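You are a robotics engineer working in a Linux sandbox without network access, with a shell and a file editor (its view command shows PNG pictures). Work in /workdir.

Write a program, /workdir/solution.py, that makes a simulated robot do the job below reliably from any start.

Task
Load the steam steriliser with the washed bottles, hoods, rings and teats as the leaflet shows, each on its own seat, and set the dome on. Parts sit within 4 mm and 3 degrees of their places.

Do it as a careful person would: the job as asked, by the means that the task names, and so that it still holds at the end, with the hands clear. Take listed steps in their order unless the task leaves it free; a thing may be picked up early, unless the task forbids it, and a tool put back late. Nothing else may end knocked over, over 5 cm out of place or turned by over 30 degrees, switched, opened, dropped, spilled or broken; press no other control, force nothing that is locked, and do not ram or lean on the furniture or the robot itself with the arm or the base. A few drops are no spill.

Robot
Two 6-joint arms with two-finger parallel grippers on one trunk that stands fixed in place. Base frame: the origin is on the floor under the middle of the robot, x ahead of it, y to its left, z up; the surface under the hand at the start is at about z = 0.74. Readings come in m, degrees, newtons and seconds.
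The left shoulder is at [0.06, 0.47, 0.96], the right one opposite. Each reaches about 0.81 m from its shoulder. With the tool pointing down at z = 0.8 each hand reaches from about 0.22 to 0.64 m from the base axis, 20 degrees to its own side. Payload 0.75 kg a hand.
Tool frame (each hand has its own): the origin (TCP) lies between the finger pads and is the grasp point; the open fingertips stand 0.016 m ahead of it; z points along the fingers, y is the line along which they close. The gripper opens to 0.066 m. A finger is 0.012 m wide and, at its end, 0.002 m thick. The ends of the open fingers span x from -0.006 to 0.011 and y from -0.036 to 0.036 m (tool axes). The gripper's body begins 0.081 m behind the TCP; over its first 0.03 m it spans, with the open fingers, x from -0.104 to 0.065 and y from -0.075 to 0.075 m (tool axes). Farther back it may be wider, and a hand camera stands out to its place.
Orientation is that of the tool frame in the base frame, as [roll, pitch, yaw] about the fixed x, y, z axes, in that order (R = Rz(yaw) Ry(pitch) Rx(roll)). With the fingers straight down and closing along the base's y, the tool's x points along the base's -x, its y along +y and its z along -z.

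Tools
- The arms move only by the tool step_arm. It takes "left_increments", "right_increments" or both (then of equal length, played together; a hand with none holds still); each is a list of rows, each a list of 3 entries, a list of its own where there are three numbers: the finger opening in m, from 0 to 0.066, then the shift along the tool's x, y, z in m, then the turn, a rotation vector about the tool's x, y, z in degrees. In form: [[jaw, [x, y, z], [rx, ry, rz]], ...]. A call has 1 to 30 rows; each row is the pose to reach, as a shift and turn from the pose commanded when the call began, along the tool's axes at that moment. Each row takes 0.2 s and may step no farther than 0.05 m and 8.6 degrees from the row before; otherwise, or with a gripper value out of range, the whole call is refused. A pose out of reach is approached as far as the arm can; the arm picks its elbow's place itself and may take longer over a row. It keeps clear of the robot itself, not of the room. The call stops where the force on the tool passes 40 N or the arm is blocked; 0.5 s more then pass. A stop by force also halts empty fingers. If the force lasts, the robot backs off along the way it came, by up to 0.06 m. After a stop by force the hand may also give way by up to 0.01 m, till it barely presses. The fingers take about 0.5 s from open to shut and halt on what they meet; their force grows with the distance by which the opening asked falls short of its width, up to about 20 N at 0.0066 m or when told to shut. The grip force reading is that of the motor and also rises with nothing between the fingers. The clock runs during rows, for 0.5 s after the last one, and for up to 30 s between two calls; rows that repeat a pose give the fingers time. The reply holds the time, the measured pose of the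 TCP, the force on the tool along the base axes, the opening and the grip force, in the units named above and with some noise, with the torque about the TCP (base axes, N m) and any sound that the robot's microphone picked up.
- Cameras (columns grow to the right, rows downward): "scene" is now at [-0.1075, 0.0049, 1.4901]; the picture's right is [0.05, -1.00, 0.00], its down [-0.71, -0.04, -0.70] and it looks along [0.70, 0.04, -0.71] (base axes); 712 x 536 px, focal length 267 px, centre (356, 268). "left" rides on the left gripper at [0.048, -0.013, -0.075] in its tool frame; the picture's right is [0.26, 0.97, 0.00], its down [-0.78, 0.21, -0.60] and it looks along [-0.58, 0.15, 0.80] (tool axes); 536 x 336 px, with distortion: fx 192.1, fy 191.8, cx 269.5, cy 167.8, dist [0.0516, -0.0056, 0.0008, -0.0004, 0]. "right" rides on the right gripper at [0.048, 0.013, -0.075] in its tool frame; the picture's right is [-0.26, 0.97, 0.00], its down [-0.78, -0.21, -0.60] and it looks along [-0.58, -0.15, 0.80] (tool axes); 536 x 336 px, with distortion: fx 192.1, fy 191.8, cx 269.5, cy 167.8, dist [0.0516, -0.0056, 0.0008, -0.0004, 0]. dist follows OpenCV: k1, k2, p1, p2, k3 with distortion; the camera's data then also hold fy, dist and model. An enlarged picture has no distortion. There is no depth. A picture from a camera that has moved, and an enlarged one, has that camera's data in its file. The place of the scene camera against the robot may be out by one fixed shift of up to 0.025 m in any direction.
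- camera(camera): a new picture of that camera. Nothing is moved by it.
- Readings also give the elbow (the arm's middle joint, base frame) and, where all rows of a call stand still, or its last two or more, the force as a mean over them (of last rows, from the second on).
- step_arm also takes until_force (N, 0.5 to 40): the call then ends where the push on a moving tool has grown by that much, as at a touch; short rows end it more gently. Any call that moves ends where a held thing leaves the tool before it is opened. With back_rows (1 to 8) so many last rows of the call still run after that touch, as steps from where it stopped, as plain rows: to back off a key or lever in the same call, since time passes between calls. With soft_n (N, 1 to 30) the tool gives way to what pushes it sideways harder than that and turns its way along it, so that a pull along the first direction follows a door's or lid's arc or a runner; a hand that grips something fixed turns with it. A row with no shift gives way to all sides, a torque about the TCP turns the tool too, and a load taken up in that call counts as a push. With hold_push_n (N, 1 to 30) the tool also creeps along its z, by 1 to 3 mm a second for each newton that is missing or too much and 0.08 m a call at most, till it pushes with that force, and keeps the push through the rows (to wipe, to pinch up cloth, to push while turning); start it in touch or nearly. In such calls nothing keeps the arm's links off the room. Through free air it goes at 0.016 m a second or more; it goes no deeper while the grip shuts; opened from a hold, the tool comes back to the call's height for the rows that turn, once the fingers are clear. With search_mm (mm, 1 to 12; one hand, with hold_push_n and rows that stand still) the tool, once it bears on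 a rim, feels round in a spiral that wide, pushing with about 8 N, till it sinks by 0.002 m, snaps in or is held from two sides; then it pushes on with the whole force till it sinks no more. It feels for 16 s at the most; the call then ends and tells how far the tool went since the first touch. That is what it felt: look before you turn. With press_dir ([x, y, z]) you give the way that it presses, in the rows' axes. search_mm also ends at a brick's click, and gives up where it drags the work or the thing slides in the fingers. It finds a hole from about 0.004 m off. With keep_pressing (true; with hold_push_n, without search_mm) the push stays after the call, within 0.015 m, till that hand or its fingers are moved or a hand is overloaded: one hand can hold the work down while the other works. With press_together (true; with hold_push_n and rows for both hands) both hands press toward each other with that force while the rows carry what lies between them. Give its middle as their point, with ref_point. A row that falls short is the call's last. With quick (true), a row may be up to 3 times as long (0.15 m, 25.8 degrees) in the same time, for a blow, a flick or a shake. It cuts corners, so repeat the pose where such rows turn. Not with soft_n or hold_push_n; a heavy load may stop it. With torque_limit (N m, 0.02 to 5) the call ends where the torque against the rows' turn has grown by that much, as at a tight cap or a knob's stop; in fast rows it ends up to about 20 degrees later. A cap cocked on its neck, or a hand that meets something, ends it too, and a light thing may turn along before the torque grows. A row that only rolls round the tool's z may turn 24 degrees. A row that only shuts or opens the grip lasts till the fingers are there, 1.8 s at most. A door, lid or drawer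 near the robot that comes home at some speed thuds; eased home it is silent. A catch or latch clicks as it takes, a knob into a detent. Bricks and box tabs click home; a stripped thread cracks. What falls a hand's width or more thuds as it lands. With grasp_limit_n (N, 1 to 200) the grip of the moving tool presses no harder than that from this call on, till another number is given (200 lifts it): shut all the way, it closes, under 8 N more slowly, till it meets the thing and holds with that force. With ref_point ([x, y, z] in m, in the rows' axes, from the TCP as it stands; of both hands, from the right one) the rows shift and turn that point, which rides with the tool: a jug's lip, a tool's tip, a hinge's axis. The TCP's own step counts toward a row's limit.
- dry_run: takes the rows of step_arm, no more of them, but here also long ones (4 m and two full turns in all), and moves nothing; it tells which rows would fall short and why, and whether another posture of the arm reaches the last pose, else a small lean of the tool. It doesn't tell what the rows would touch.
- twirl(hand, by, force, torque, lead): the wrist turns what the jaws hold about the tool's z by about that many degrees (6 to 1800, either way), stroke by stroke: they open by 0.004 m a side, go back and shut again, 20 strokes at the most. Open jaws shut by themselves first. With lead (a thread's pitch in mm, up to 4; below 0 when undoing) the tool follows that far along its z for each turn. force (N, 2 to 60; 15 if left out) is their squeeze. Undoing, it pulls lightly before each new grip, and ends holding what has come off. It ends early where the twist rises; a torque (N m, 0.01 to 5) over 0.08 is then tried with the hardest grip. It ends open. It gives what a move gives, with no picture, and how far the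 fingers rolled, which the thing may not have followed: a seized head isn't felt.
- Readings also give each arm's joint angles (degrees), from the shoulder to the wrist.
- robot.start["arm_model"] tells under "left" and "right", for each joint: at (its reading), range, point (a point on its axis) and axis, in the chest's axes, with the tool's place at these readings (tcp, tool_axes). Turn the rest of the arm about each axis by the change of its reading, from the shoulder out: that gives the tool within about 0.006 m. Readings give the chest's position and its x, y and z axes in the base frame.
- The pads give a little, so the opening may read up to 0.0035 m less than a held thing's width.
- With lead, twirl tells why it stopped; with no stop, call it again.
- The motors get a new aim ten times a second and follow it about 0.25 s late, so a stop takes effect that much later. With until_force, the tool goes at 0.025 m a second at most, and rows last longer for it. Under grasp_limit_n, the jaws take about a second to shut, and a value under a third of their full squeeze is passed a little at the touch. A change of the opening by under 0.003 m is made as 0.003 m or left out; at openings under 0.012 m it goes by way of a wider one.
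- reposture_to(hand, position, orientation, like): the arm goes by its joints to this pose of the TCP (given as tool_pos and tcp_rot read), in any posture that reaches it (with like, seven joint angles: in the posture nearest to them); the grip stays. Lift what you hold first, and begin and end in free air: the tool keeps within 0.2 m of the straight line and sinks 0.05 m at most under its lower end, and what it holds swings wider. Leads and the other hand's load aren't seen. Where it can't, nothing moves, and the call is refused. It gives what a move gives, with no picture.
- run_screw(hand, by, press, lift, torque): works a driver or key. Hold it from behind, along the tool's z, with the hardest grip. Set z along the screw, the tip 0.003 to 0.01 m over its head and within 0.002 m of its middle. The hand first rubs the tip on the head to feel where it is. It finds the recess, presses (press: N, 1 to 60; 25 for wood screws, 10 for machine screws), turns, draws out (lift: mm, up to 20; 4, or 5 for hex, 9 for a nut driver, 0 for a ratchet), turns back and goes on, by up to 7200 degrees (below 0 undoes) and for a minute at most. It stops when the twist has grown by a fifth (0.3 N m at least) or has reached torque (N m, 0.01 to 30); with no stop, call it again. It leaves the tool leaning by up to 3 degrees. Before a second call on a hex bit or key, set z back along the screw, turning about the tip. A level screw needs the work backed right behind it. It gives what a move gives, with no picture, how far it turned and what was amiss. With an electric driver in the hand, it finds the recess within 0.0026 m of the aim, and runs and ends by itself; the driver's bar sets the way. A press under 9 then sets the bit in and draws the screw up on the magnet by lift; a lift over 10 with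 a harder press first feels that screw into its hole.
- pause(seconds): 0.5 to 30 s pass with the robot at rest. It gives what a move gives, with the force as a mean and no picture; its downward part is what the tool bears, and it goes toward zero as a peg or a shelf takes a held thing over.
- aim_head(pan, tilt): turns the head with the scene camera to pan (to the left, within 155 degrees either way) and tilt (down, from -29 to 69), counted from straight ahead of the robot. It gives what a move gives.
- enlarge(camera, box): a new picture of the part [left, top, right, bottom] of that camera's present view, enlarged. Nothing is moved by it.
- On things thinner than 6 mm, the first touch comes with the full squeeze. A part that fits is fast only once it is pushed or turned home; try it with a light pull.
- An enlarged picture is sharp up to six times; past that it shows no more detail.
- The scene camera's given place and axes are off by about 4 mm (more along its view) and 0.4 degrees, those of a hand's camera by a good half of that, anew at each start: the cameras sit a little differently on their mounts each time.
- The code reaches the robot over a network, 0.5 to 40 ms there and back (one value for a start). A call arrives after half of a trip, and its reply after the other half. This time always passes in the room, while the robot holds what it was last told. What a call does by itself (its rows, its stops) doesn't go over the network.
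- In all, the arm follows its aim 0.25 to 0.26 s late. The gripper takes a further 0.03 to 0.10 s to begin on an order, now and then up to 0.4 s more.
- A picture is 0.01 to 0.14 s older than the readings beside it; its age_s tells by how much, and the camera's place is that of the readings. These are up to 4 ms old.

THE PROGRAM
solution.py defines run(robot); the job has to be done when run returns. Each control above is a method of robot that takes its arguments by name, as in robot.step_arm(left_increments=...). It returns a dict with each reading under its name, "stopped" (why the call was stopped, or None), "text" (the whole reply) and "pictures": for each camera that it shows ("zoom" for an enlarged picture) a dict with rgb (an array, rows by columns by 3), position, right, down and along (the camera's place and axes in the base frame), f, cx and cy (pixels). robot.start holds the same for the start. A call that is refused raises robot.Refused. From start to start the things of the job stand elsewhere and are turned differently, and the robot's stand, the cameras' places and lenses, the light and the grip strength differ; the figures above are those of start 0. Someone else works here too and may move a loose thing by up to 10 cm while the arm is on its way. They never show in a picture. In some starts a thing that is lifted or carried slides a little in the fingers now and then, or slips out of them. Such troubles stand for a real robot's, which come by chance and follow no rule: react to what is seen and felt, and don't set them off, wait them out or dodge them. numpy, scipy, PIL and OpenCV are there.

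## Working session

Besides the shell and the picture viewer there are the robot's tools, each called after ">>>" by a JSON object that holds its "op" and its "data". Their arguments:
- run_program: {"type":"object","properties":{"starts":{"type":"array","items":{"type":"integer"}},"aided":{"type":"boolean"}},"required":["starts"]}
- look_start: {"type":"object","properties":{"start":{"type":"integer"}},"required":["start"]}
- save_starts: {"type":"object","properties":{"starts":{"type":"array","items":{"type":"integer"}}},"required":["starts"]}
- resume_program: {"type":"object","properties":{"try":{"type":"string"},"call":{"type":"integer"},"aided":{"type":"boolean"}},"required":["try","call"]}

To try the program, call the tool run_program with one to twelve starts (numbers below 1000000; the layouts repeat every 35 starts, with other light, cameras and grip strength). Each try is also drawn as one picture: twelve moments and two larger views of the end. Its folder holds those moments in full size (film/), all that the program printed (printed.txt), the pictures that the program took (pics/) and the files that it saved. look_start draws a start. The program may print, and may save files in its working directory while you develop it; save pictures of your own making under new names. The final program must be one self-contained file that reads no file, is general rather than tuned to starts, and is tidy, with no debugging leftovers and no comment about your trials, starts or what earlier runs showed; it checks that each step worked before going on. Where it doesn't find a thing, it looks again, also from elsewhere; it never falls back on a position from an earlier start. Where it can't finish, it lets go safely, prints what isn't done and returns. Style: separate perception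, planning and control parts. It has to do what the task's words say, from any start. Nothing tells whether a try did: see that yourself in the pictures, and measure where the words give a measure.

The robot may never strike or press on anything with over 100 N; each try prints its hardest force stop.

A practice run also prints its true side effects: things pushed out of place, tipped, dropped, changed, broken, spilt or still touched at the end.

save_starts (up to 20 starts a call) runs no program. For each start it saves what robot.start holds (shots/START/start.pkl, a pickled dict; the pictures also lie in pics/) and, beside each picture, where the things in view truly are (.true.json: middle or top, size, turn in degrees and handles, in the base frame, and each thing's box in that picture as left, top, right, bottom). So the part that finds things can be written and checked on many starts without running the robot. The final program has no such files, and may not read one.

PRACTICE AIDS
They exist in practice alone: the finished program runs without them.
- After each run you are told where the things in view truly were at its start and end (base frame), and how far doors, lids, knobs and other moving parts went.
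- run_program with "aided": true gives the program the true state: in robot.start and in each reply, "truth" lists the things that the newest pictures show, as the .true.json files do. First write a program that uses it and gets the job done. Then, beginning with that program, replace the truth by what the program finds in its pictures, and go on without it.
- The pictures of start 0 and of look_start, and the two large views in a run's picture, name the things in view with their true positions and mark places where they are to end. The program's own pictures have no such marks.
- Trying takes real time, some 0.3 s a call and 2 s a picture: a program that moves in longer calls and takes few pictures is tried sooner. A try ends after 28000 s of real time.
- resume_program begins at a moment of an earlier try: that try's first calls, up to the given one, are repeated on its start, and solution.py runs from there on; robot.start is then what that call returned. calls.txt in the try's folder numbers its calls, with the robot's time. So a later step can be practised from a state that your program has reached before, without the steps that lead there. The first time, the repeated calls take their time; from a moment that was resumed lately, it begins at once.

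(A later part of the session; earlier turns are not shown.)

```bash
cd /workdir && cat src/25_things.py src/27_robot.py
```

```text
# =====================================================================================
# The things of the job (mm, from each thing's foot)
# =====================================================================================

TABLE = 0.74
TRAY = TABLE + 4 * MM
FLOOR = 60.2                    # the steriliser's floor
FLANGE = FLOOR + 98.0           # the ledge on its post
PADS = [polar(71.43, angle)[:2] for angle in range(0, 360, 90)]
PEGS = [polar(71.43, angle)[:2] for angle in range(45, 360, 90)]
DISCS = [polar(63, angle)[:2] for angle in range(0, 360, 90)]
COLLARS = [polar(65, angle)[:2] for angle in range(45, 360, 90)]

# shape: all edges; mark: the round ones, to search by; bulk: cylinders (x, y, z0, z1, r) to keep clear of;
# period: the turn after which it looks the same (0 if round); ground: the height at which it is looked for.
Kind = namedtuple("Kind", "name shape mark bulk period ground count handling")
# width, height: where the fingers take it; squeeze: N; lift: how far it must rise to be free of its seat;
# stages: (height over the seat, sideways tolerance) at which it is lined up on the way down.
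Handling = namedtuple("Handling", "width height squeeze lift stages")


def make_kind(name, shape, bulk, handling, mark=None, period=0, ground=TRAY, count=4):
    return Kind(name, shape, mark or shape, np.array(bulk, float) * MM, period, ground, count, handling)


def steriliser_kind():
    pad = [(0, 0), (20.38, 0), (20.38, 5.1), (17.3, 8.1), (0, 8.1)]
    peg = [(0, 0), (13.44, 0), (13.44, 7.2), (4.85, 20.5), (3.9, 50), (0, 50)]
    post = [(0, 0), (8.8, 0), (8.8, 85.7), (19.83, 96), (19.83, 98), (0, 98)]
    turned = [([(r, FLOOR + z) for r, z in profile], centre)
              for profile, centres in ((pad, PADS), (peg, PEGS), (post, [(0, 0)])) for centre in centres]
    rim = [Circle(111.97, FLOOR + 8, BRIGHT, spacing=6), Circle(107.07, FLOOR + 8, BRIGHT, (-1, 0), spacing=6)]
    features = [*rim, Block([(6, FLANGE), (6, FLOOR + 120), (3, FLOOR + 125)], GREEN, 1.5),
                *(Circle(20.5 + 10.61 * i, FLOOR, LINE, spacing=6) for i in range(8)),
                *(Lathe(profile, GREEN, centre) for profile, centre in turned)]
    opaque = [*solid([(107.07, FLOOR), (107.07, FLOOR + 8)], hollow=True), *solid([(6, FLANGE), (6, 180)]),
              *solid([(110, 0), (110, FLOOR - 1)]), *(row for profile, centre in turned for row in solid(profile, centre))]
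    bulk = [(0, 0, 0, FLOOR + 8, 116), (0, 0, FLOOR, 185, 8.8), (0, 0, FLOOR, FLANGE, 20),
            *((*centre, FLOOR, FLOOR + 50, 5) for centre in PEGS), *((*centre, FLOOR, FLOOR + 15, 12) for centre in PEGS)]
    mark = Shape([Circle(107.07, FLOOR + 8, WHITE, (-1, 0)), rim[0], Lathe(turned[-1][0], GREEN)])
    return make_kind("steriliser", Shape(features, opaque), bulk, None, mark, 90, TABLE, 1)


def rack_kind():
    plate = [(0, 0), (90, 0), (90, 4), (0, 4)]
    disc = [(0, 4), (17.9, 4), (17.9, 9), (15.1, 12), (0, 12)]
    collar = [(13, 4), (15.93, 4), (15.93, 9.6), (12, 9.6), (12, 4), (13, 4)]
    features = [Lathe(plate, GREEN, spacing=5), Block([(11.9, 4), (11.9, 45)], DARK), Block([(6.7, 45), (6.7, 45.01)], DARK),
                *(Lathe(disc, WHITE, centre) for centre in DISCS), *(Lathe(collar, WHITE, centre) for centre in COLLARS)]
    opaque = [*solid(plate), *solid([(12, 4), (12, 44)]), *(row for centre in DISCS for row in solid(disc, centre))]
    bulk = [(0, 0, 0, 4, 90), (0, 0, 4, 45, 14), *((*centre, 4, 12, 18) for centre in DISCS),
            *((*centre, 4, 9.7, 16) for centre in COLLARS)]
    return make_kind("rack", Shape(features, opaque), bulk, Handling(23.8, 32, 200, 29, [(34, 1.2), (12, 1.0), (2, 1.5)]),
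                     Shape(features[:1]), 90, TABLE, 1)


def dome_kind():
    band = [(104, 0), (105.8, 0), (105.8, 14), (102.8, 14), (102.8, 0), (104, 0)]
    knob = [(0, 160), (13.65, 160), (16.7, 184), (15, 187), (0, 187)]
    shape = Shape([Lathe(band, GREEN, spacing=6), Lathe(knob, GREEN, spacing=2)], solid(knob))
    stages = [(160, 3.0), (110, 2.0), (96, 1.2), (52, 1.5), (12, 1.5), (2, 2.0)]
    return make_kind("dome", shape, [(0, 0, 0, 160, 106), (0, 0, 160, 187, 16.9)], Handling(32, 173, 200, 152, stages),
                     None, 0, TABLE, 1)


def hood_kind():
    features = [Circle(24.7, 0, PURPLE, (1, -1), face=(1, 0)), Circle(24.7, 8.8, PURPLE, (-1, 1), face=(1, 0)),
                Circle(24.7, 8.8, LILAC, (1, 1), spacing=6, face=(-1, 0.01)),
                Circle(22.1, 8.8, LILAC, (-1, 0), spacing=6, face=(-1, 0.01))]
    shape = Shape(features, clear=solid([(24.7, 0), (23.5, 30), (14, 47)]))
    return make_kind("hood", shape, [(0, 0, 0, 36, 25), (0, 0, 36, 47, 20)], Handling(49, 22, 10, 9, [(11, 1.5), (1.5, 1.5)]),
                     Shape(features[:2]))


def bottle_kind():
    features = [Circle(radius, height, PURPLE, (0, way), face=(1, 0))
                for radius, height, way in ((25.7, 21.9, -1), (26.55, 32.5, 1), (26.55, 82.9, -1), (26.55, 87.7, 1))]
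    shape = Shape(features, clear=solid([(17.5, 0), (17.5, 14), (26.5, 27), (26.5, 92)]))
    return make_kind("bottle", shape, [(0, 0, 0, 20, 19), (0, 0, 20, 92, 26.5)],
                     Handling(53, 76, 12, 54, [(58, 3.0), (16, 1.5), (2, 1.5)]))


def ring_kind():
    profile = [(0, 0), (23.25, 0), (23.25, 11), (21.3, 11), (21.3, 19.5), (20.45, 20.4), (0, 20.4)]
    shape = Shape([Lathe(profile, PURPLE), Circle(13.67, 20.4, BRIGHT, (-1, 0))], solid(profile))
    return make_kind("ring", shape, [(0, 0, 0, 20.4, 23.25)], Handling(46.5, 10, 12, 9, [(11, 1.5), (1.5, 1.5)]))


def teat_kind():
    profile = [(0, 3.65), (18.25, 3.65), (18.25, 6.3), (12.2, 6.3), (12.2, 18.4), (11.5, 20), (4.9, 27.5), (4.95, 34.3),
               (5.73, 37.7), (3.7, 41.3), (0, 42)]
    bulk = [(0, 0, 0, 6.3, 18.25), (0, 0, 6.3, 23, 12.2), (0, 0, 23, 42, 6)]
    return make_kind("teat", Shape([Lathe(profile, AMBER, spacing=2)], solid(profile)), bulk,
                     Handling(24.4, 16, 8, 5, [(6, 0.7), (1, 1.0)]))


STERILISER, RACK, DOME = steriliser_kind(), rack_kind(), dome_kind()
HOOD, BOTTLE, RING, TEAT = hood_kind(), bottle_kind(), ring_kind(), teat_kind()

# The leaflet's steps: what is placed, what carries its seats, where these lie, and the height of its foot.
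LEAFLET = [
    (HOOD, STERILISER, PADS, FLOOR),
    (BOTTLE, STERILISER, PEGS, FLOOR),
    (RACK, STERILISER, [(0, 0)], FLANGE),
    (RING, RACK, DISCS, 4.0),
    (TEAT, RACK, COLLARS, 6.0),
    (DOME, STERILISER, [(0, 0)], FLOOR),
]


class Thing(Frame):
    """A thing in the room; it rides on a hand while held and on its carrier once seated."""

    def __init__(self, kind, local, parent=None, shape=None):
        super().__init__(local, parent)
        self.kind, self.shape = kind, shape or kind.shape
        self.seat = None


# =====================================================================================
# The robot: its hand, its joints, and the errors of both
# =====================================================================================

SIDES = ("left", "right")
WIDE_OPEN = 0.066
PAD = np.array([3.5, 0.0, 12.0]) * MM       # where the fingers touch what they hold, in the tool's frame
DOWN = np.diag([-1.0, 1.0, -1.0])
# The hand as stacks of rectangles (z, x0, x1, y0, y1) in mm; a finger's y counts outward from the opening.
FINGER = [(16, -1.6, 8.6, 0, 2.2), (-30, -17.6, 19, 4.4, 21), (-48, -25, 31, 6, 27), (-81, -25, 31, 6, 42)]
HAND_BODY = [
    [(-81, -30, 30, -75, 75), (-111, -30, 30, -75, 75)],
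    [(-111, -32, 32, -38, 38), (-230, -32, 32, -38, 38)],
    [(-66, 38, 62, -26, 26), (-100, 30, 68, -26, 26)],
    [(-96, -108, -30, -23, 23), (-140, -113, -30, -23, 23)],
]


def tool_axes(yaw, tilt):
    """Fingers down, closing level, and pointing by `tilt` toward the bearing `yaw`."""
    return rot([0, 0, yaw]) @ rot([0, -tilt, 0]) @ DOWN


def tool_yaw(place):
    return bearing(place[:3, 1]) - 90


def prisms(stack):
    corners = [[(x, y, z) for x in (x0, x1) for y in (y0, y1)] for z, x0, x1, y0, y1 in stack]
    return [np.array([lower, upper], float) * MM for lower, upper in zip(corners, corners[1:])]


def finger_prisms(opening):
    return [(prism + [0, opening / 2, 0]) * [1, side, 1] for prism in prisms(FINGER) for side in (-1, 1)]


def hand_prisms(opening):
    return finger_prisms(opening) + [prism for stack in HAND_BODY for prism in prisms(stack)]


def hand_points(opening, spacing=10 * MM):
    """Points over the surface of the hand."""
    points = []
    for prism in hand_prisms(opening):
        corners = prism.reshape(2, 2, 2, 3)
        counts = [2 + int(np.abs(np.diff(corners, axis=axis)).max() / spacing) for axis in range(3)]
        shares = np.stack(np.meshgrid(*(np.linspace(0, 1, count) for count in counts)), -1).reshape(-1, 3)
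        shares = shares[np.any(shares % 1 == 0, 1)]
        weights = np.stack([1 - shares, shares], -1)
        points.append(np.einsum("ni,nj,nk,ijkc->nc", weights[:, 0], weights[:, 1], weights[:, 2], corners))
    points = np.concatenate(points)
    return points[points[:, 2] > -150 * MM]


def fingertip_shape(opening):
    """The edges of the fingers' ends as the hand's own camera sees them."""
    edges = [((-17.6, 4.35, -30), (-1.6, 0, 15), (-1, 0, 0)), ((-0.6, 0, 16), (7.6, 0, 15.9), (0, 0, 1)),
             ((8.6, 2.2, 15), (13.8, 12.6, -10), (1, 0.5, 0.3))]
    out = np.array([[0, 1, 0], [0, 1, 0], [0, 0, 0]]) * opening / 2 / MM
    return Shape([Wire([(np.array(edge) + out) * [1, side, 1] for edge in edges for side in (-1, 1)], DARK)])


class Chain:
    """The joints of one arm: turret, shoulder, elbow, forearm roll, wrist pitch and wrist roll."""

    OFFSETS = np.array([[0, 0, 0], [0, 0, 0], [0.0595, 0, 0.3], [0, 0, 0.2], [0, 0, 0.1], [0, 0, 0.1047]])
    HAND, UPPER, FORE = 0.1997, math.hypot(0.0595, 0.3), 0.3
    MASSES = [(1, (0.02, 0, 0.2), 0.8), (2, (0, 0, 0.1), 0.33), (3, (0, 0, 0.06), 0.41), (4, (0, 0, 0.04), 0.12),
              (5, (-0.015, 0, -0.015), 0.55)]
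    USUAL_TORQUES = np.array([1.0, 6.0, 3.0, 0.5, 0.5, 0.1])

    def __init__(self, side, start):
        model, used = start["arm_model"][side], [0, 1, 3, 4, 5, 6]
        self.shoulder = np.array(model["point"][1]) + start["chest position"]
        self.limits = np.array(model["range"], float)[used]
        self.sign = math.copysign(1, model["axis"][0][2])
        self.axes = np.array([[0, 0, self.sign], [0, 1, 0], [0, 1, 0], [0, 0, self.sign], [0, 1, 0], [0, 0, self.sign]])

    def links(self, joints):
        """The poses of the six links and of the tool."""
        links = [pose(self.shoulder)]
        for offset, axis, angle in zip(self.OFFSETS, self.axes, joints):
            links.append(links[-1] @ pose(offset, rot(axis * angle)))
        return np.array(links[1:] + [links[-1] @ pose([0, 0, self.HAND - self.OFFSETS[-1, 2]])])

    def stretch(self, place):
        """Distance from the shoulder to the wrist."""
        return norm(place[:3, 3] - self.HAND * place[:3, 2] - self.shoulder)

    def joints(self, place):
        """Joint angles for a pose of the tool, elbow up; a pose out of reach gives a straight arm."""
        wrist = place[:3, 3] - self.HAND * place[:3, 2] - self.shoulder
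        bend = math.acos(np.clip((wrist @ wrist - self.UPPER**2 - self.FORE**2) / (2 * self.UPPER * self.FORE), -1, 1))
        lean = (math.atan2(math.hypot(*wrist[:2]), wrist[2])
                - math.atan2(self.FORE * math.sin(bend), self.UPPER + self.FORE * math.cos(bend)))
        crank = math.atan2(self.OFFSETS[2, 0], self.OFFSETS[2, 2])
        rest = (rot([0, 0, bearing(wrist)]) @ rot([0, math.degrees(lean + bend), 0])).T @ place[:3, :3]
        return np.degrees([self.sign * math.atan2(wrist[1], wrist[0]), lean - crank, bend + crank,
                           self.sign * math.atan2(rest[1, 2], rest[0, 2]), math.acos(np.clip(rest[2, 2], -1, 1)),
                           self.sign * math.atan2(rest[2, 1], -rest[2, 0])])

    def joint_axes(self, links):
        return np.einsum("jab,jb->ja", links[:6, :3, :3], self.axes)

    def loads(self, links):
        """Gravity's torque on each joint, as a share of what is usual for that joint."""
        moments = np.zeros((6, 3))
        for link, centre, mass in self.MASSES:
            moments[:link + 1] += 9.81 * mass * (apply(links[link], centre) - links[:link + 1, :3, 3])
        axes = self.joint_axes(links)
        return (moments[:, 0] * axes[:, 1] - moments[:, 1] * axes[:, 0]) / self.USUAL_TORQUES


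class Calibration:
    """Kalman filter for how far the hand truly lies from where the motors read it.

    Its unknowns have unit variance: a small shift and turn of every link, an offset, a sag and a wobble of
    every joint, and a rest that holds only near the posture in which it was seen.
    """

    BASE, LINK, REST = doubt(15, 15, 0.4, 0.5), doubt(1.5, 1.5, 0.3, 0.3), doubt(1.0, 1.0, 0.2, 0.2)
    OFFSET, SAG, WOBBLE = 2.0, np.array([0, 1.0, 1.0, 1.0, 1.0, 0.3]), 0.7
    REST_FADES_OVER = 40.0

    def __init__(self, chain):
        self.chain = chain
        self.seen_at = np.zeros(6)
        size = self.slopes(self.seen_at).shape[1]
        self.mean, self.covariance = np.zeros(size), np.eye(size)

    def slopes(self, joints):
        """The twist of the tool that each unknown causes."""
        links = self.chain.links(joints)
        frames = np.r_[[pose(self.chain.shoulder)], links]
        levers = np.radians(links[-1, :3, 3] - frames[:, :3, 3])
        spatial = np.zeros((len(frames), 6, 6))
        spatial[:, :3, :3] = spatial[:, 3:, 3:] = frames[:, :3, :3]
        spatial[:, :3, 3:] = np.cross(frames[:, :3, :3], levers[:, :, None], axis=1)
        turns = np.einsum("jab,jb->aj", spatial[1:7, :, 3:], self.chain.axes)
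        gains = (self.OFFSET, self.SAG * self.chain.loads(links),
                 self.WOBBLE * np.sin(np.radians(joints)), self.WOBBLE * np.cos(np.radians(joints)))
        return np.hstack([spatial[0] @ self.BASE, *(spatial[1:] @ self.LINK), *(turns * gain for gain in gains), self.REST])

    def belief(self, joints):
        """Mean and covariance of the unknowns in this posture."""
        keep = np.ones(len(self.mean))
        keep[-6:] = 0.98 * math.exp(-norm(joints - self.seen_at) / self.REST_FADES_OVER)
        return self.mean * keep, self.covariance * np.outer(keep, keep) + np.diag(1 - keep**2)

    def error(self, joints):
        return self.slopes(joints) @ self.belief(joints)[0]

    def doubt(self, joints):
        slopes = self.slopes(joints)
        return np.linalg.cholesky(slopes @ self.belief(joints)[1] @ slopes.T)

    def learn(self, joints, fit):
        """Take in a fit of the tool's pose that was made with doubt(joints) as its unknowns."""
        mean, covariance = self.belief(joints)
        gain = covariance @ np.linalg.solve(self.doubt(joints), self.slopes(joints)).T
        self.mean = mean + gain @ fit.change
        self.covariance = covariance - gain @ (np.eye(6) - fit.covariance) @ gain.T
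        self.seen_at = joints


class Friction:
    """Kalman filters for how far each joint comes to rest from its command, by load and way of travel."""

    FIRST_GUESS = [[0, 0, -0.15, 0], [0, 0.6, -0.2, -0.4], [0, 0, -0.2, -0.2],
                   [0, 0.3, -0.25, 0], [0, -0.6, -0.25, 0], [0, 0, -0.3, 0]]
    SPREADS = np.array([0.5, 0.5, 0.15, 0.2])
    SCATTER = np.array([0.06, 0.15, 0.2, 0.2, 0.2, 0.2])

    def __init__(self):
        self.mean = np.array(self.FIRST_GUESS, float)
        self.covariance = np.tile(np.diag(self.SPREADS**2), (6, 1, 1))

    @staticmethod
    def features(loads, ways):
        return np.stack([np.ones(6), loads, ways, ways * np.abs(loads)], 1)

    def lag(self, loads, ways):
        return np.sum(self.mean * self.features(loads, ways), 1)

    def learn(self, loads, ways, lag, travel):
        for j, features in enumerate(self.features(loads, ways)):
            drift = self.SCATTER[j] * (0.5 + min(travel / 20, 1.0))
            self.covariance[j] += np.diag([drift, 0.1 * drift, 0.2 * drift, 0]) ** 2
            if ways[j]:
                gain = self.covariance[j] @ features / (features @ self.covariance[j] @ features + self.SCATTER[j] ** 2)
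                self.mean[j] += gain * (lag[j] - self.mean[j] @ features)
                self.covariance[j] -= np.outer(gain, features @ self.covariance[j])
```

```bash
cd /workdir && cat src/30_fitting.py src/40_seeing.py src/60_control.py
```

```text
# =====================================================================================
# Perception: fitting shapes to pictures
# =====================================================================================

EDGE_NOISE = 1.0    # pixels; generous, since neighbouring edge points err alike
Fit = namedtuple("Fit", "local change covariance found expected")


def camera_pose(data):
    axes = np.array([data["right"], data["down"], data["along"]]).T
    return pose(data["position"], Rotation.from_matrix(axes).as_matrix())


class Picture:
    """A picture with its lens and the frame of the camera that took it."""

    def __init__(self, data, camera):
        self.camera = camera
        self.rgb = cv2.GaussianBlur(np.asarray(data["rgb"], np.float32), (0, 0), 0.7)
        self.size = np.array(self.rgb.shape[1::-1])
        self.focal = np.array([data["f"], data.get("fy", data["f"])], float)
        self.centre = np.array([data["cx"], data["cy"]], float) - 0.5
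        self.distortion = np.array(data.get("dist", np.zeros(5)), float)
        self.covered = np.zeros(self.rgb.shape[:2], np.uint8)

    def project(self, points):
        """Pixels of points given in the camera's frame."""
        flat = points[..., :2] / np.maximum(points[..., 2:], 1e-3)
        if self.distortion.any():
            x, y = np.moveaxis(flat, -1, 0)
            k1, k2, p1, p2, k3 = self.distortion
            r2 = np.minimum(x * x + y * y, 4.0)
            gain = 1 + r2 * (k1 + r2 * (k2 + r2 * k3))
            flat = np.stack([x * gain + 2 * p1 * x * y + p2 * (r2 + 2 * x * x),
                             y * gain + p1 * (r2 + 2 * y * y) + 2 * p2 * x * y], -1)
        return flat * self.focal + self.centre

    def sample(self, pixels):
        """Colours at a two-dimensional array of pixel places."""
        return cv2.remap(self.rgb, pixels.astype(np.float32), None, cv2.INTER_LINEAR, borderMode=cv2.BORDER_REPLICATE)

    def shows(self, pixels, border=3):
        inside = np.all((pixels >= border) & (pixels <= self.size - 1 - border), -1)
        column, row = np.moveaxis(np.clip(pixels, 0, self.size - 1).astype(int), -1, 0)
        return inside & (self.covered[row, column] == 0)

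    def cover(self, points):
        """Leave out the part of the picture behind a convex body."""
        points = apply(inverse(self.camera.place), points)
        points = points[points[:, 2] > 5 * MM]
        if len(points) > 2:
            hull = cv2.convexHull(np.clip(self.project(points), -9000, 9000).astype(np.int32))
            cv2.fillConvexPoly(self.covered, hull, 1)
            cv2.polylines(self.covered, [hull], True, 1, 5)


def in_line(one, other, eye):
    """Whether two things may overlap as seen from the eye."""
    rays = [apply(thing.place, thing.shape.middle) - eye for thing in (one, other)]
    lengths = [norm(ray) for ray in rays]
    widths = [math.asin(1.2 * thing.shape.radius / length) if length > 1.2 * thing.shape.radius else math.pi
              for thing, length in zip((one, other), lengths)]
    return math.acos(np.clip(rays[0] @ rays[1] / lengths[0] / lengths[1], -1, 1)) < sum(widths)


class Outline:
    """The edge points of a thing that a picture should show, with the other things in the way."""

    def __init__(self, picture, thing, others=(), most=None):
        self.picture, self.thing = picture, thing
        place, eye = self.place(), picture.camera.position
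        own_eye = inverse(place)[:3, 3]
        edges = thing.shape.edges(own_eye)
        index = np.flatnonzero(edges.facing)
        seen = apply(place, edges.points[index])
        index = index[(seen[:, 2] > 10 * MM) & picture.shows(picture.project(seen))]
        index = index[~hidden_by(thing.shape.opaque, edges.points[index], own_eye)]
        for other in others:
            if len(index) and other is not thing and in_line(thing, other, eye):
                into = inverse(other.place)
                index = index[~hidden_by(other.shape.body, apply(into @ thing.place, edges.points[index]), apply(into, eye))]
        if most and len(index) > most:
            index = index[np.linspace(0, len(index) - 1, most).astype(int)]
        self.points, self.kinds = edges.points[index], edges.kinds[index]
        self.pixels = self.project()
        along, out = (picture.project(apply(place, self.points + 0.1 * MM * way[index])) - self.pixels
                      for way in (edges.tangents, edges.outward))
        normals = along[:, ::-1] * [1, -1] / np.maximum(np.linalg.norm(along, axis=1, keepdims=True), 1e-9)
        self.normals = normals * np.where(np.sum(normals * out, 1, keepdims=True) < 0, -1, 1)

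    def __len__(self):
        return len(self.points)

    def place(self):
        return inverse(self.picture.camera.place) @ self.thing.place

    def project(self):
        return self.picture.project(apply(self.place(), self.points))

    def evidence(self, pixels, gap=2.0):
        """How well (-1 to 1) the colours either side of each edge point agree, for rows of shifted outlines."""
        weights = CONTRASTS[self.kinds]
        inner, outer = (self.picture.sample(pixels + side * gap * self.normals) + 8 for side in (-1, 1))
        step = np.einsum("mnc,nc->mn", np.log(inner / outer), (weights[:, :3] / weights[:, 3:]).astype(np.float32))
        return np.clip(step, -1, 1) * (self.kinds != LINE) * self.picture.shows(pixels)

    def match(self, reach):
        """Look across each edge for the like edge in the picture: its offset in pixels and how sure it is."""
        step = 0.5 if reach <= 6 else 1.0
        gap, half = int(2 / step), int(1 / step)
        offsets = np.arange(-int(reach / step) - gap - 1, int(reach / step) + gap + 2) * step
        sideways = self.normals[:, None, ::-1] * [1, -1]
        track = self.pixels[:, None] + offsets[:, None] * self.normals[:, None]
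        colours = sum(self.picture.sample(track + side * sideways) for side in (-1, 0, 1)) / 3
        weights = CONTRASTS[self.kinds]
        level = np.sum(np.log(colours + 8) * weights[:, None, :3], -1) / weights[:, 3:]
        before, here, after = level[:, :-2 * gap], level[:, gap:-gap], level[:, 2 * gap:]
        slope = np.linalg.norm(colours[:, 2 * half:] - colours[:, :-2 * half], axis=2)[:, gap - half:half - gap]
        line = (self.kinds == LINE)[:, None]
        strength = np.where(line, before + after - 2 * here, slope)
        sure = np.clip(np.where(line, np.minimum(before, after) - here, before - after), 0, 1)
        offsets = offsets[gap + 1:-gap - 1]
        left, mid, right = strength[:, :-2], strength[:, 1:-1], strength[:, 2:]
        sure = sure[:, 1:-1] * ((mid >= left) & (mid > right))
        merit = sure * np.sqrt(np.maximum(mid, 0)) * np.exp(-0.7 * (offsets / reach) ** 2)
        pick = np.arange(len(merit)), merit.argmax(1)
        bend = np.maximum(2 * mid[pick] - left[pick] - right[pick], 1e-6)
        return offsets[pick[1]] + step * np.clip((right[pick] - left[pick]) / (2 * bend), -0.5, 0.5), sure[pick]


def rough_change(outlines, slopes):
    """Search a grid along the unknowns that move the outlines most; also tells the grid's step in pixels."""
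    stacked = np.concatenate(slopes)
    _, sizes, ways = np.linalg.svd(stacked.reshape(-1, stacked.shape[2]) / math.sqrt(len(stacked)), full_matrices=False)
    count = min(3, int(np.sum(sizes > 1.5)))
    if count == 0:
        return np.zeros(stacked.shape[2]), 0.0
    step = max(2.0, (np.prod(5 * sizes[:count]) / 4000) ** (1 / count))
    axes = [np.arange(-int(2.5 * size / step + 0.5), int(2.5 * size / step + 0.5) + 1) * step / size for size in sizes[:count]]
    changes = np.stack(np.meshgrid(*axes), -1).reshape(-1, count) @ ways[:count]
    score = sum(outline.evidence(outline.pixels + np.einsum("nak,mk->mna", slope, changes), max(2.0, 0.7 * step)).sum(1)
                for outline, slope in zip(outlines, slopes))
    return changes[np.argmax(score / len(stacked) - 0.01 * np.sum(changes**2, 1))], step


def locate(frame, unknowns, picture, shown, others):
    """Fit a frame (a thing, or what carries the camera) so that the things `shown` match the picture.

    `unknowns` are the twists by which the frame may be off. The frame itself is left as it was. The fit tells,
    for each thing shown, how many edge points were expected and how many were found where it puts them.
    """
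    home, size = frame.local, unknowns.shape[1]

    def linearise(change, most=None):
        frame.local = twisted(home, unknowns @ change)
        outlines = {thing: Outline(picture, thing, others, most) for thing in shown}
        outlines = [outline for outline in outlines.values() if len(outline)]
        moves = []
        for unit in np.eye(size):
            frame.local = twisted(home, unknowns @ (change + 1e-3 * unit))
            moves.append([(outline.project() - outline.pixels) / 1e-3 for outline in outlines])
        frame.local = home
        return outlines, [np.stack(move, -1) for move in zip(*moves)]

    nothing = Fit(home, np.zeros(size), np.eye(size), dict.fromkeys(shown, 0), dict.fromkeys(shown, 0))
    outlines, slopes = linearise(nothing.change, max(20, 200 // max(len(shown), 1)))
    if not outlines:
        return nothing
    change, step = rough_change(outlines, slopes)
    for reach in [reach for reach in (18, 12, 8) if reach < 3 * step] + [5, 3, 2]:
        outlines, slopes = linearise(change)
        if not outlines:
            return nothing
        offsets, sure = np.concatenate([outline.match(reach) for outline in outlines], axis=1)
        across = np.concatenate([np.einsum("nak,na->nk", slope, o.normals) for o, slope in zip(outlines, slopes)])
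        scale, update = max(0.5, reach / 4), np.zeros(size)
        for width in (2 * scale, 1.5 * scale, scale, scale):
            weight = sure**2 / (1 + ((offsets - across @ update) / width) ** 2) ** 2 / max(EDGE_NOISE, scale) ** 2
            information = across.T @ (weight[:, None] * across) + np.eye(size)
            update = np.linalg.solve(information, across.T @ (weight * offsets) - change)
        change = change + update
    hits = np.split((sure > 0.4) & (np.abs(offsets - across @ update) < 1.2), np.cumsum([len(o) for o in outlines]))
    return Fit(twisted(home, unknowns @ change), change, np.linalg.inv(information),
               {**nothing.found, **{o.thing: int(hit.sum()) for o, hit in zip(outlines, hits)}},
               {**nothing.expected, **{o.thing: len(o) for o in outlines}})


def support(fit):
    """The share of the expected edge points that a fit found."""
    return sum(fit.found.values()) / max(sum(fit.expected.values()), 12)


def scan(picture, kind, region, height, rotation=None, step=3 * MM, tile=20):
    """Places in a region (x0, y0, x1, y1) where the picture looks like a thing of this kind, best first."""
    xs, ys = (np.arange(region[axis], region[axis + 2], step) for axis in (0, 1))
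    score = np.zeros((len(xs), len(ys)), np.float32)
    into = inverse(picture.camera.place)
    for i, j in itertools.product(range(0, len(xs), tile), range(0, len(ys), tile)):
        spots = np.stack(np.meshgrid(xs[i:i + tile], ys[j:j + tile], [height], indexing="ij"), -1).reshape(-1, 3)
        probe = Thing(kind, pose(spots.mean(0), rotation), shape=kind.mark)
        outline = Outline(picture, probe, most=48)
        if len(outline) >= 12:
            points = apply(outline.place(), outline.points) + ((spots - probe.position) @ into[:3, :3].T)[:, None]
            block = score[i:i + tile, j:j + tile]
            block[:] = (outline.evidence(picture.project(points), 2.5).sum(1) / max(len(outline), 30)).reshape(block.shape)
    peaks = np.argwhere((score >= cv2.dilate(score, np.ones((7, 7)))) & (score > 0.2))
    return sorted(((float(score[i, j]), pose([xs[i], ys[j], height], rotation)) for i, j in peaks), key=lambda peak: -peak[0])


# =====================================================================================
# Perception: what the cameras tell about the room and the hands
# =====================================================================================

WORKSPACE = (0.15, -0.52, 0.80, 0.72)       # x0, y0, x1, y1 of the table top that is searched
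ENLARGEMENT = 4


class Eyes:
    """Keeps the list of things, and the hands' calibrations, in step with the pictures."""

    def __init__(self, robot, arms):
        self.robot, self.arms = robot, arms
        self.things = []
        self.overview = robot.start["pictures"]["scene"]
        self.scene_camera = Frame(camera_pose(self.overview))

    def of_kind(self, kind):
        return [thing for thing in self.things if thing.kind is kind]

    def scene_picture(self, points):
        """Enlarged scene pictures round the points, joined into one, with the arms left out."""
        whole = Picture(self.overview, self.scene_camera)
        pixels = np.clip(whole.project(apply(inverse(self.scene_camera.place), points)), 0, whole.size)
        tile = whole.size // ENLARGEMENT
        counts = np.clip(np.ceil(np.ptp(pixels, axis=0) / tile), 1, ENLARGEMENT).astype(int)
        corner = np.clip((pixels.min(0) + pixels.max(0) - counts * tile) / 2, 0, whole.size - counts * tile).astype(int)
        tiles = [[self.robot.enlarge(camera="scene", box=[int(edge) for edge in (*start, *(start + tile))])["pictures"]["zoom"]
                  for start in (corner + tile * [column, row] for column in range(counts[0]))] for row in range(counts[1])]
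        joined = np.vstack([np.hstack([data["rgb"] for data in row]) for row in tiles])
        picture = Picture({**tiles[0][0], "rgb": joined}, self.scene_camera)
        ball = 45 * MM * np.r_[np.eye(3), -np.eye(3)]
        for arm in self.arms:
            for prism in hand_prisms(arm.opening):
                picture.cover(apply(arm.tool.place, prism.reshape(-1, 3)))
            joints = arm.chain.links(arm.joints)[[1, 2, 4], :3, 3]
            for one, other in zip(joints, joints[1:]):
                picture.cover(np.r_[one + ball, other + ball])
        return picture

    def hand_picture(self, arm):
        data = self.robot.camera(camera=arm.side)["pictures"][arm.side]
        arm.set_reading(camera_pose(data) @ inverse(arm.given_mount))
        picture = Picture(data, arm.camera)
        if not arm.mount_known and arm.held is None:
            fingers = Thing(None, np.eye(4), arm.tool, fingertip_shape(arm.opening))
            unknowns = np.kron(np.eye(2), arm.given_mount[:3, :3]) @ doubt(1.3, 2.6, 0.15, 0.15)
            fit = locate(arm.camera, unknowns, picture, [fingers], [])
            if support(fit) > 0.7:
                arm.camera.local, arm.mount_known = fit.local, True
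        for prism in finger_prisms(arm.opening):
            picture.cover(apply(arm.tool.place, prism.reshape(-1, 3)))
        return picture

    def orient(self, arm, picture, landmarks):
        """Find where the hand truly is from things whose places are known; tells whether that worked."""
        fit = locate(arm.tool, arm.calibration.doubt(arm.joints), picture, landmarks, self.things)
        trusted = support(fit) > 0.45 and sum(fit.found.values()) >= 25 and norm(fit.change) < 7
        if trusted:
            arm.calibration.learn(arm.joints, fit)
            arm.set_reading(arm.reading)
        return trusted

    def look(self, arm, unsure=None):
        """Take a hand picture and orient the hand by all that stands still, but for one thing."""
        picture = self.hand_picture(arm)
        self.orient(arm, picture, [thing for thing in self.things if thing not in (unsure, arm.held)])
        return picture

    def refit(self, thing, picture, unknowns, least=0.5):
        """Correct a thing's place from a picture; tells whether it was seen. The unknowns are in the room's axes."""
        if thing.parent is not None:
            unknowns = np.kron(np.eye(2), thing.parent.place[:3, :3].T) @ unknowns
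        fit = locate(thing, unknowns, picture, [thing], self.things)
        seen = support(fit) > least and norm(fit.change) < 5
        if seen:
            thing.local = fit.local
        return seen

    def find(self, kind, picture, wanted):
        """Add up to so many upright things of a kind, where the picture shows them on free ground."""
        for _, place in scan(picture, kind, WORKSPACE, kind.ground)[:4 * wanted + 8]:
            if wanted == 0:
                break
            if any(norm(place[:2, 3] - other.position[:2]) < 0.8 * (kind.bulk[:, 4].max() + other.kind.bulk[:, 4].max())
                   for other in self.things):
                continue
            unknowns = doubt(3, 0 if self.things else 12, 0, 5 if kind.period else 0)
            thing = Thing(kind, place)
            fits = []
            for yaw in range(-kind.period // 2, max(kind.period // 2, 1), 15):
                thing.local = upright(place[:3, 3], yaw)
                fits.append(locate(thing, unknowns, picture, [thing], self.things))
            best = max(fits, key=support)
            if support(best) > 0.55:
                thing.local = best.local
                self.things.append(thing)
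                wanted -= 1

    def level_scene_camera(self, picture):
        """Move the scene camera's frame so that the steriliser stands upright on the table."""
        steriliser, = self.of_kind(STERILISER)
        self.refit(steriliser, picture, doubt(12, 12, 0.5, 2))
        standing = upright([*steriliser.position[:2], TABLE], bearing(steriliser.place[:3, 0]))
        self.scene_camera.local = standing @ inverse(steriliser.place) @ self.scene_camera.local
        steriliser.local = standing

    def survey(self):
        """Look over the whole table for all things."""
        x0, y0, x1, y1 = WORKSPACE
        picture = self.scene_picture([(x, y, z) for x in (x0, x1) for y in (y0, y1) for z in (TABLE, TABLE + 0.1)])
        if not self.things:
            self.find(STERILISER, picture, 1)
            if not self.things:
                return picture
            self.level_scene_camera(picture)
        for kind in (DOME, RACK, RING, TEAT, BOTTLE, HOOD):
            missing = kind.count - len(self.of_kind(kind))
            if missing:
                self.find(kind, picture, missing)
        return picture


# =====================================================================================
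# Control
# =====================================================================================

class Setback(Exception):
    """A step did not go as planned; the job goes on after a new look at the room."""


FAST, SLOW = (30 * MM, 6.0), (12 * MM, 3.0)      # the longest shift and turn of a row


def between(start, end, share):
    return twisted(start, difference(end, start) * share)


class Arm:
    """One arm. `tool` is the best estimate of where its hand truly is, and all goals are true poses."""

    STILL = 0.04        # a joint with less than this to go keeps its command

    def __init__(self, robot, side):
        self.robot, self.side = robot, side
        self.chain = Chain(side, robot.start)
        self.calibration, self.friction = Calibration(self.chain), Friction()
        self.tool = Frame(np.eye(4))
        self.read(robot.start)
        self.command, self.jaw = self.reading, WIDE_OPEN
        self.given_mount = inverse(self.reading) @ camera_pose(robot.start["pictures"][side])
        self.camera = Frame(self.given_mount, self.tool)
        self.mount_known = False
        self.held = None

    def read(self, reply):
        angles = np.radians(reply[self.side + "_tcp_rot"])
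        self.opening = reply[self.side + "_opening"]
        self.set_reading(pose(reply[self.side + "_tool_pos"], Rotation.from_euler("xyz", angles).as_matrix()))

    def set_reading(self, reading):
        self.reading, self.joints = reading, self.chain.joints(reading)
        self.tool.local = twisted(reading, self.calibration.error(self.joints))

    def reading_for(self, goal):
        """What the motors read when the hand truly has this pose."""
        reading = goal
        for _ in range(3):
            reading = twisted(goal, -self.calibration.error(self.chain.joints(reading)))
        return reading

    def reaches(self, goal, slack=0.0):
        reading = self.reading_for(goal)
        joints = self.chain.joints(reading)
        return (0.15 + slack < self.chain.stretch(reading) < 0.599 - slack and joints[4] > 12
                and np.all(np.abs(joints - self.chain.limits.mean(1)) < np.ptp(self.chain.limits, axis=1) / 2 - 4))

    def uncertainty(self, goal):
        """Standard deviation of where the hand would truly be at this goal."""
        return float(np.linalg.norm(self.calibration.doubt(self.chain.joints(goal))[:3], 2))

    def follow(self, legs):
        """Go through (goal, pace) legs in straight lines, leading each joint by its friction."""
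        start, anchor = self.tool.place, self.joints.copy()
        first, aim, ways = self.joints, self.chain.joints(self.command), np.zeros(6)
        commands = []
        for goal, (shift, turn) in legs:
            step = difference(goal, start)
            count = math.ceil(1.3 * max(norm(step[:3]) / shift, norm(step[3:]) / turn) + 0.5)
            for share in np.arange(1, count + 1) / count:
                joints = self.chain.joints(self.reading_for(between(start, goal, share / 2 + (1 - math.cos(math.pi * share)) / 4)))
                moving = np.abs(joints - anchor) > self.STILL
                ways[moving], anchor[moving] = np.sign(joints - anchor)[moving], joints[moving]
                lag = self.friction.lag(self.chain.loads(self.chain.links(joints)), ways)
                aim = np.where(ways != 0, joints - lag, aim)
                commands.append(self.chain.links(aim)[-1])
            start = goal
        self.send(commands + commands[-1:])
        self.friction.learn(self.chain.loads(self.chain.links(self.joints)), ways, self.joints - aim, norm(self.joints - first))

    def send(self, commands, **options):
        poses = [self.command]
        for command in commands:
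            step = difference(command, poses[-1])
            count = math.ceil(max(norm(step[:3]) / 0.049, norm(step[3:]) / 8.4, 1))
            poses += [between(poses[-1], command, (i + 1) / count) for i in range(count)]
        for chunk in np.array_split(np.array(poses[1:]), math.ceil((len(poses) - 1) / 30)):
            steps = inverse(self.command) @ chunk
            rows = [[self.jaw, step[:3, 3].tolist(), rot_vector(step[:3, :3]).tolist()] for step in steps]
            reply = self.robot.step_arm(**{self.side + "_increments": rows}, **options)
            self.read(reply)
            self.command = chunk[-1]
            if reply["stopped"]:
                self.command = self.reading
                raise Setback(f"the {self.side} arm was stopped: {reply['stopped']}")

    def miss(self, goal):
        """How far the hand is from a goal: sideways and in height (mm), and in angle."""
        step = difference(goal, self.tool.place)
        return norm(step[:2]) / MM, abs(step[2]) / MM, norm(step[3:])

    def settle(self, goal, sideways, height=2.0, angle=1.2, tries=5):
        """Correct until the hand is within these tolerances of the goal; tells whether it got there."""
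        for _ in range(tries):
            if np.all(np.less(self.miss(goal), (sideways, height, angle))):
                return True
            self.follow([(goal, SLOW)])
        return bool(np.all(np.less(self.miss(goal), (sideways, height, angle))))

    def set_jaw(self, opening, **options):
        self.jaw = float(opening)
        self.send([self.command] * 3, **options)
```

```bash
cd /workdir && cat dev/hooks.py dev/x1.py dev/common.py dev/t1.py dev/build.py dev/mont.py
```

```text
# ---- development hooks (not part of the final program)
import pickle, time
np.set_printoptions(precision=4, suppress=True, linewidth=170)
LOG = []
class Recorder:
    def __init__(s, robot):
        s._r = robot; s.start = robot.start; s.Refused = robot.Refused; s.n = 0; s.clock = 0; s.truth = robot.start.get('truth')
    def __getattr__(s, name):
        def call(**kw):
            r = getattr(s._r, name)(**kw); s.n += 1; s.clock = r.get('clock', s.clock); s.last = r
            if r.get('truth'): s.truth = r['truth']
            LOG.append(('call', s.n, name, kw, {k: (v if k != 'pictures' else {c: {a: b for a, b in d.items() if a != 'rgb'} for c, d in v.items()}) for k, v in r.items()}))
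            return r
        return call
def draw(picture, things, others, scale=1.5, gamma=0.7, cover=True):
    im = (255 * (np.clip(picture.rgb[:, :, ::-1], 0, 255) / 255.) ** gamma).astype('uint8')
    if cover:
        c, _ = cv2.findContours(picture.covered, cv2.RETR_LIST, cv2.CHAIN_APPROX_NONE); cv2.drawContours(im, c, -1, (0, 160, 0), 1)
    im = cv2.resize(im, None, fx=scale, fy=scale, interpolation=cv2.INTER_CUBIC)
    for t in things:
        o = Outline(picture, t, others)
        if not len(o): continue
        off, sure = o.match(2)
        for i, px in enumerate(o.pixels):
            c = (0, 0, 255) if sure[i] < 0.4 else (255, 0, 0) if abs(off[i]) < 1.2 else (0, 255, 255)
            cv2.circle(im, tuple((((px + 0.5) * scale - 0.5) * 8).astype(int).tolist()), 8, c, -1, cv2.LINE_AA, 3)
    return im
NAMES = {'steriliser': 'steriliser', 'rack': 'rack', 'hood': 'hood', 'bottle': 'bottle', 'ring': 'ring', 'teat': 'teat', 'dome': 'dome'}
def versus_truth(things, truth):
    if not truth: return
    S = [t for t in truth if 'steriliser' in t['name'] and 'dome' not in t['name']]
    own = [t for t in things if t.kind is STERILISER]
    off = own[0].position[:2] - S[0]['centre'][:2] if S and own else np.zeros(2)
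    print('world offset', (off * 1000).round(1))
    for t in things:
        c = [u for u in truth if t.kind.name in u['name']]
        if not c: print('  ', t.kind.name, t.position); continue
        u = min(c, key=lambda u: norm(t.position[:2] - off - u['centre'][:2]))
        print('  ', t.kind.name, t.position, 'err', ((t.position[:2] - off - u['centre'][:2]) * 1000).round(1), 'yaw', round(bearing(t.place[:3, 0]), 1), u['yaw'] + 90)
def run(robot):
    robot = Recorder(robot)
    arms = [Arm(robot, side) for side in SIDES]
    eyes = Eyes(robot, arms)
    for arm, y in zip(arms, (0.55, -0.5)):
        arm.follow([(pose([0.25, y, 1.1], tool_axes(0, 0)), FAST)])
        print(arm.miss(pose([0.25, y, 1.1], tool_axes(0, 0))))
    t = time.time()
    p = eyes.survey()
    print('survey', time.time() - t, p.size, [(l[4]['pictures']['zoom']['f'], l[4]['pictures']['zoom']['cx'], l[4]['pictures']['zoom']['cy']) for l in LOG if l[2] == 'enlarge'])
    print('scene camera change', difference(eyes.scene_camera.place, camera_pose(eyes.overview)))
    cv2.imwrite('survey.jpg', draw(p, eyes.things, eyes.things, 1.0))
    pickle.dump((LOG, robot.start), open('log.pkl', 'wb'))
    versus_truth(eyes.things, robot.start['truth'])
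import pickle,glob,json,sys,os,time
for _f in sorted(glob.glob('/workdir/src/*.py')): exec(open(_f).read())
exec(open('/workdir/dev/hooks.py').read().split('# ---- patches')[0])
sys.path.insert(0,'/workdir/dev')
from mont import montage
def load_run(run):
    run=glob.glob(f'/workdir/runs/{run}')[0]
    log,start=pickle.load(open(run+'/log.pkl','rb'))
    return run,log,start
def pic_data(run,entry):
    (c,d),=entry[4]['pictures'].items()
    f=glob.glob(f'{run}/pics/{entry[1]+1:03d}_{c}.*g')[0]
    return {**d,'rgb':cv2.imread(f)[:,:,::-1].copy()}
def mosaic(run,entries):
    ds=[pic_data(run,e) for e in entries]
    cols=sum(d['cy']==ds[0]['cy'] for d in ds)
    return {**ds[0],'rgb':np.vstack([np.hstack([d['rgb'] for d in ds[i:i+cols]]) for i in range(0,len(ds),cols)])}
KINDS={k.name:k for k in (STERILISER,RACK,DOME,HOOD,BOTTLE,RING,TEAT)}
def truth_things(truth):
    out=[]
    for t in truth:
        k=[k for n,k in KINDS.items() if n in t['name']][-1] if 'dome' not in t['name'] else DOME
        out.append(Thing(k,upright([*t['centre'][:2],k.ground],t['yaw']+90 if k.period else 0)))
    return out
def ba(make,G,free,views,its=(5,3,2,2),spread_=None):
    """make(G)->list of shapes (one per thing in each view); views: (picture, things, frame, unknowns)"""
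    for reach in its:
        H=np.eye(len(free))*.05; g=np.zeros(len(free)); keep=[]; st=[]
        base=make(G); alts=[make({**G,k:G[k]+1e-4}) for k in free]
        for pic,things,shown,frame,U in views:
            for t in things:
                if t.kind.name in base: t.shape=base[t.kind.name]
            A=np.eye(U.shape[1]); B=np.zeros((U.shape[1],len(free))); bp=np.zeros(U.shape[1]); home=frame.local
            for t in shown:
                o=Outline(pic,t,things)
                if len(o)<5: continue
                off,sure=o.match(reach); eye=inverse(o.place())[:3,3]; Jp=[]
                for u in U.T:
                    frame.local=twisted(home,u*1e-4); Jp.append(np.sum((o.project()-o.pixels)*o.normals,1)/1e-4)
                frame.local=home; Jp=np.array(Jp).T; Jg=np.zeros((len(o),len(free)))
                if t.kind.name in base:
                    allp=t.shape.edges(eye).points; idx=[np.argmin(np.abs(allp-p).sum(1)) for p in o.points]
                    for i,a in enumerate(alts):
                        q=a[t.kind.name].edges(eye).points
                        if len(q)==len(allp): Jg[:,i]=np.sum((pic.project(apply(o.place(),q[idx]))-o.pixels)*o.normals,1)/1e-4
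                w=sure**2/(1+(off/max(.6,reach/2))**2)**2
                A+=Jp.T@(w[:,None]*Jp); B+=Jp.T@(w[:,None]*Jg); bp+=Jp.T@(w*off); H+=Jg.T@(w[:,None]*Jg); g+=Jg.T@(w*off)
                st.append((np.sqrt((w*off**2).sum()/(w.sum()+1e-9)),((sure>.4)&(abs(off)<1.2)).mean()))
            Ai=np.linalg.inv(A); H-=B.T@Ai@B; g-=B.T@Ai@bp; keep.append((frame,U,Ai,B,bp))
        d=np.linalg.solve(H,g)
        for k,x in zip(free,d): G[k]+=x
        for frame,U,Ai,B,bp in keep: frame.local=twisted(frame.local,U@(Ai@(bp-B@d)))
    print('rms,support',np.mean(st,0)); print(', '.join(f'{k}={G[k]:.2f}({s:.2f})' for k,s in zip(free,np.sqrt(np.diag(np.linalg.inv(H))))))
exec(open('dev/common.py').read())
for r in (0,3,11,14):
    run,log,start=load_run(f'007_start{r}')
    d=mosaic(run,[e for e in log if e[2]=='enlarge'])
    class R: pass
    R.start=start
    e=Eyes(R,[]); e.scene_picture=lambda pts:Picture(d,e.scene_camera)
    t=time.time(); p=e.survey(); print(time.time()-t,len(e.things),difference(e.scene_camera.place,camera_pose(d)))
    if r in(0,14): versus_truth(e.things,start['truth'])
    else:
        S=e.things[0].position
    if r==3:
        cam=e.scene_camera.place
        for u,v in [(1170,328),(1710,360)]:
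            ray=cam[:3,:3]@[*((np.array([u,v])-p.centre)/p.focal),1]; print(cam[:3,3]+ray*(TABLE-cam[2,3])/ray[2]-S)
        for u,v in [(700,715),(2000,865)]:
            ray=cam[:3,:3]@[*((np.array([u,v])-p.centre)/p.focal),1]; print(cam[:3,3]+ray*(.83-cam[2,3])/ray[2])
import glob,sys
parts=[open(f).read() for f in sorted(glob.glob('/workdir/src/*.py'))]
text=''.join(p.rstrip('\n')+'\n\n\n' for p in parts).rstrip('\n')+'\n'
for f in sys.argv[1:]: text+='\n\n'+open(f).read()
open('/workdir/solution.py','w').write(text)
print(len(text.splitlines()),'lines')
import sys,cv2,numpy as np,glob,os
def montage(ims,cols,w,out,labels=None,gamma=1.0):
    h=int(round(w*ims[0].shape[0]/ims[0].shape[1])); t=[]
    for i,im in enumerate(ims):
        s=min(w/im.shape[1],h/im.shape[0])
        r=cv2.resize(im,None,fx=s,fy=s,interpolation=cv2.INTER_AREA if s<1 else cv2.INTER_CUBIC)[:h,:w]
        if gamma!=1: r=(255*(r/255.)**gamma).astype('uint8')
        c=np.zeros((h,w,3),'uint8'); c[:r.shape[0],:r.shape[1]]=r
        if labels: cv2.putText(c,str(labels[i]),(3,14),0,0.45,(0,255,255),1)
        t.append(c)
    while len(t)%cols: t.append(np.zeros_like(t[0]))
    cv2.imwrite(out,np.vstack([np.hstack(t[i:i+cols]) for i in range(0,len(t),cols)]))
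if __name__=='__main__':
    d,cols,w=sys.argv[1],int(sys.argv[2]),int(sys.argv[3])
    fs=[]
    for a in sys.argv[4:]:
        fs+=sorted(glob.glob(f'{d}/{int(a):03d}_*.png')) if a.isdigit() else sorted(glob.glob(f'{d}/{a}'))
    montage([cv2.imread(f) for f in fs],cols,w,'/workdir/pics/m.png',[os.path.basename(f)[:-4] for f in fs],0.75)
```

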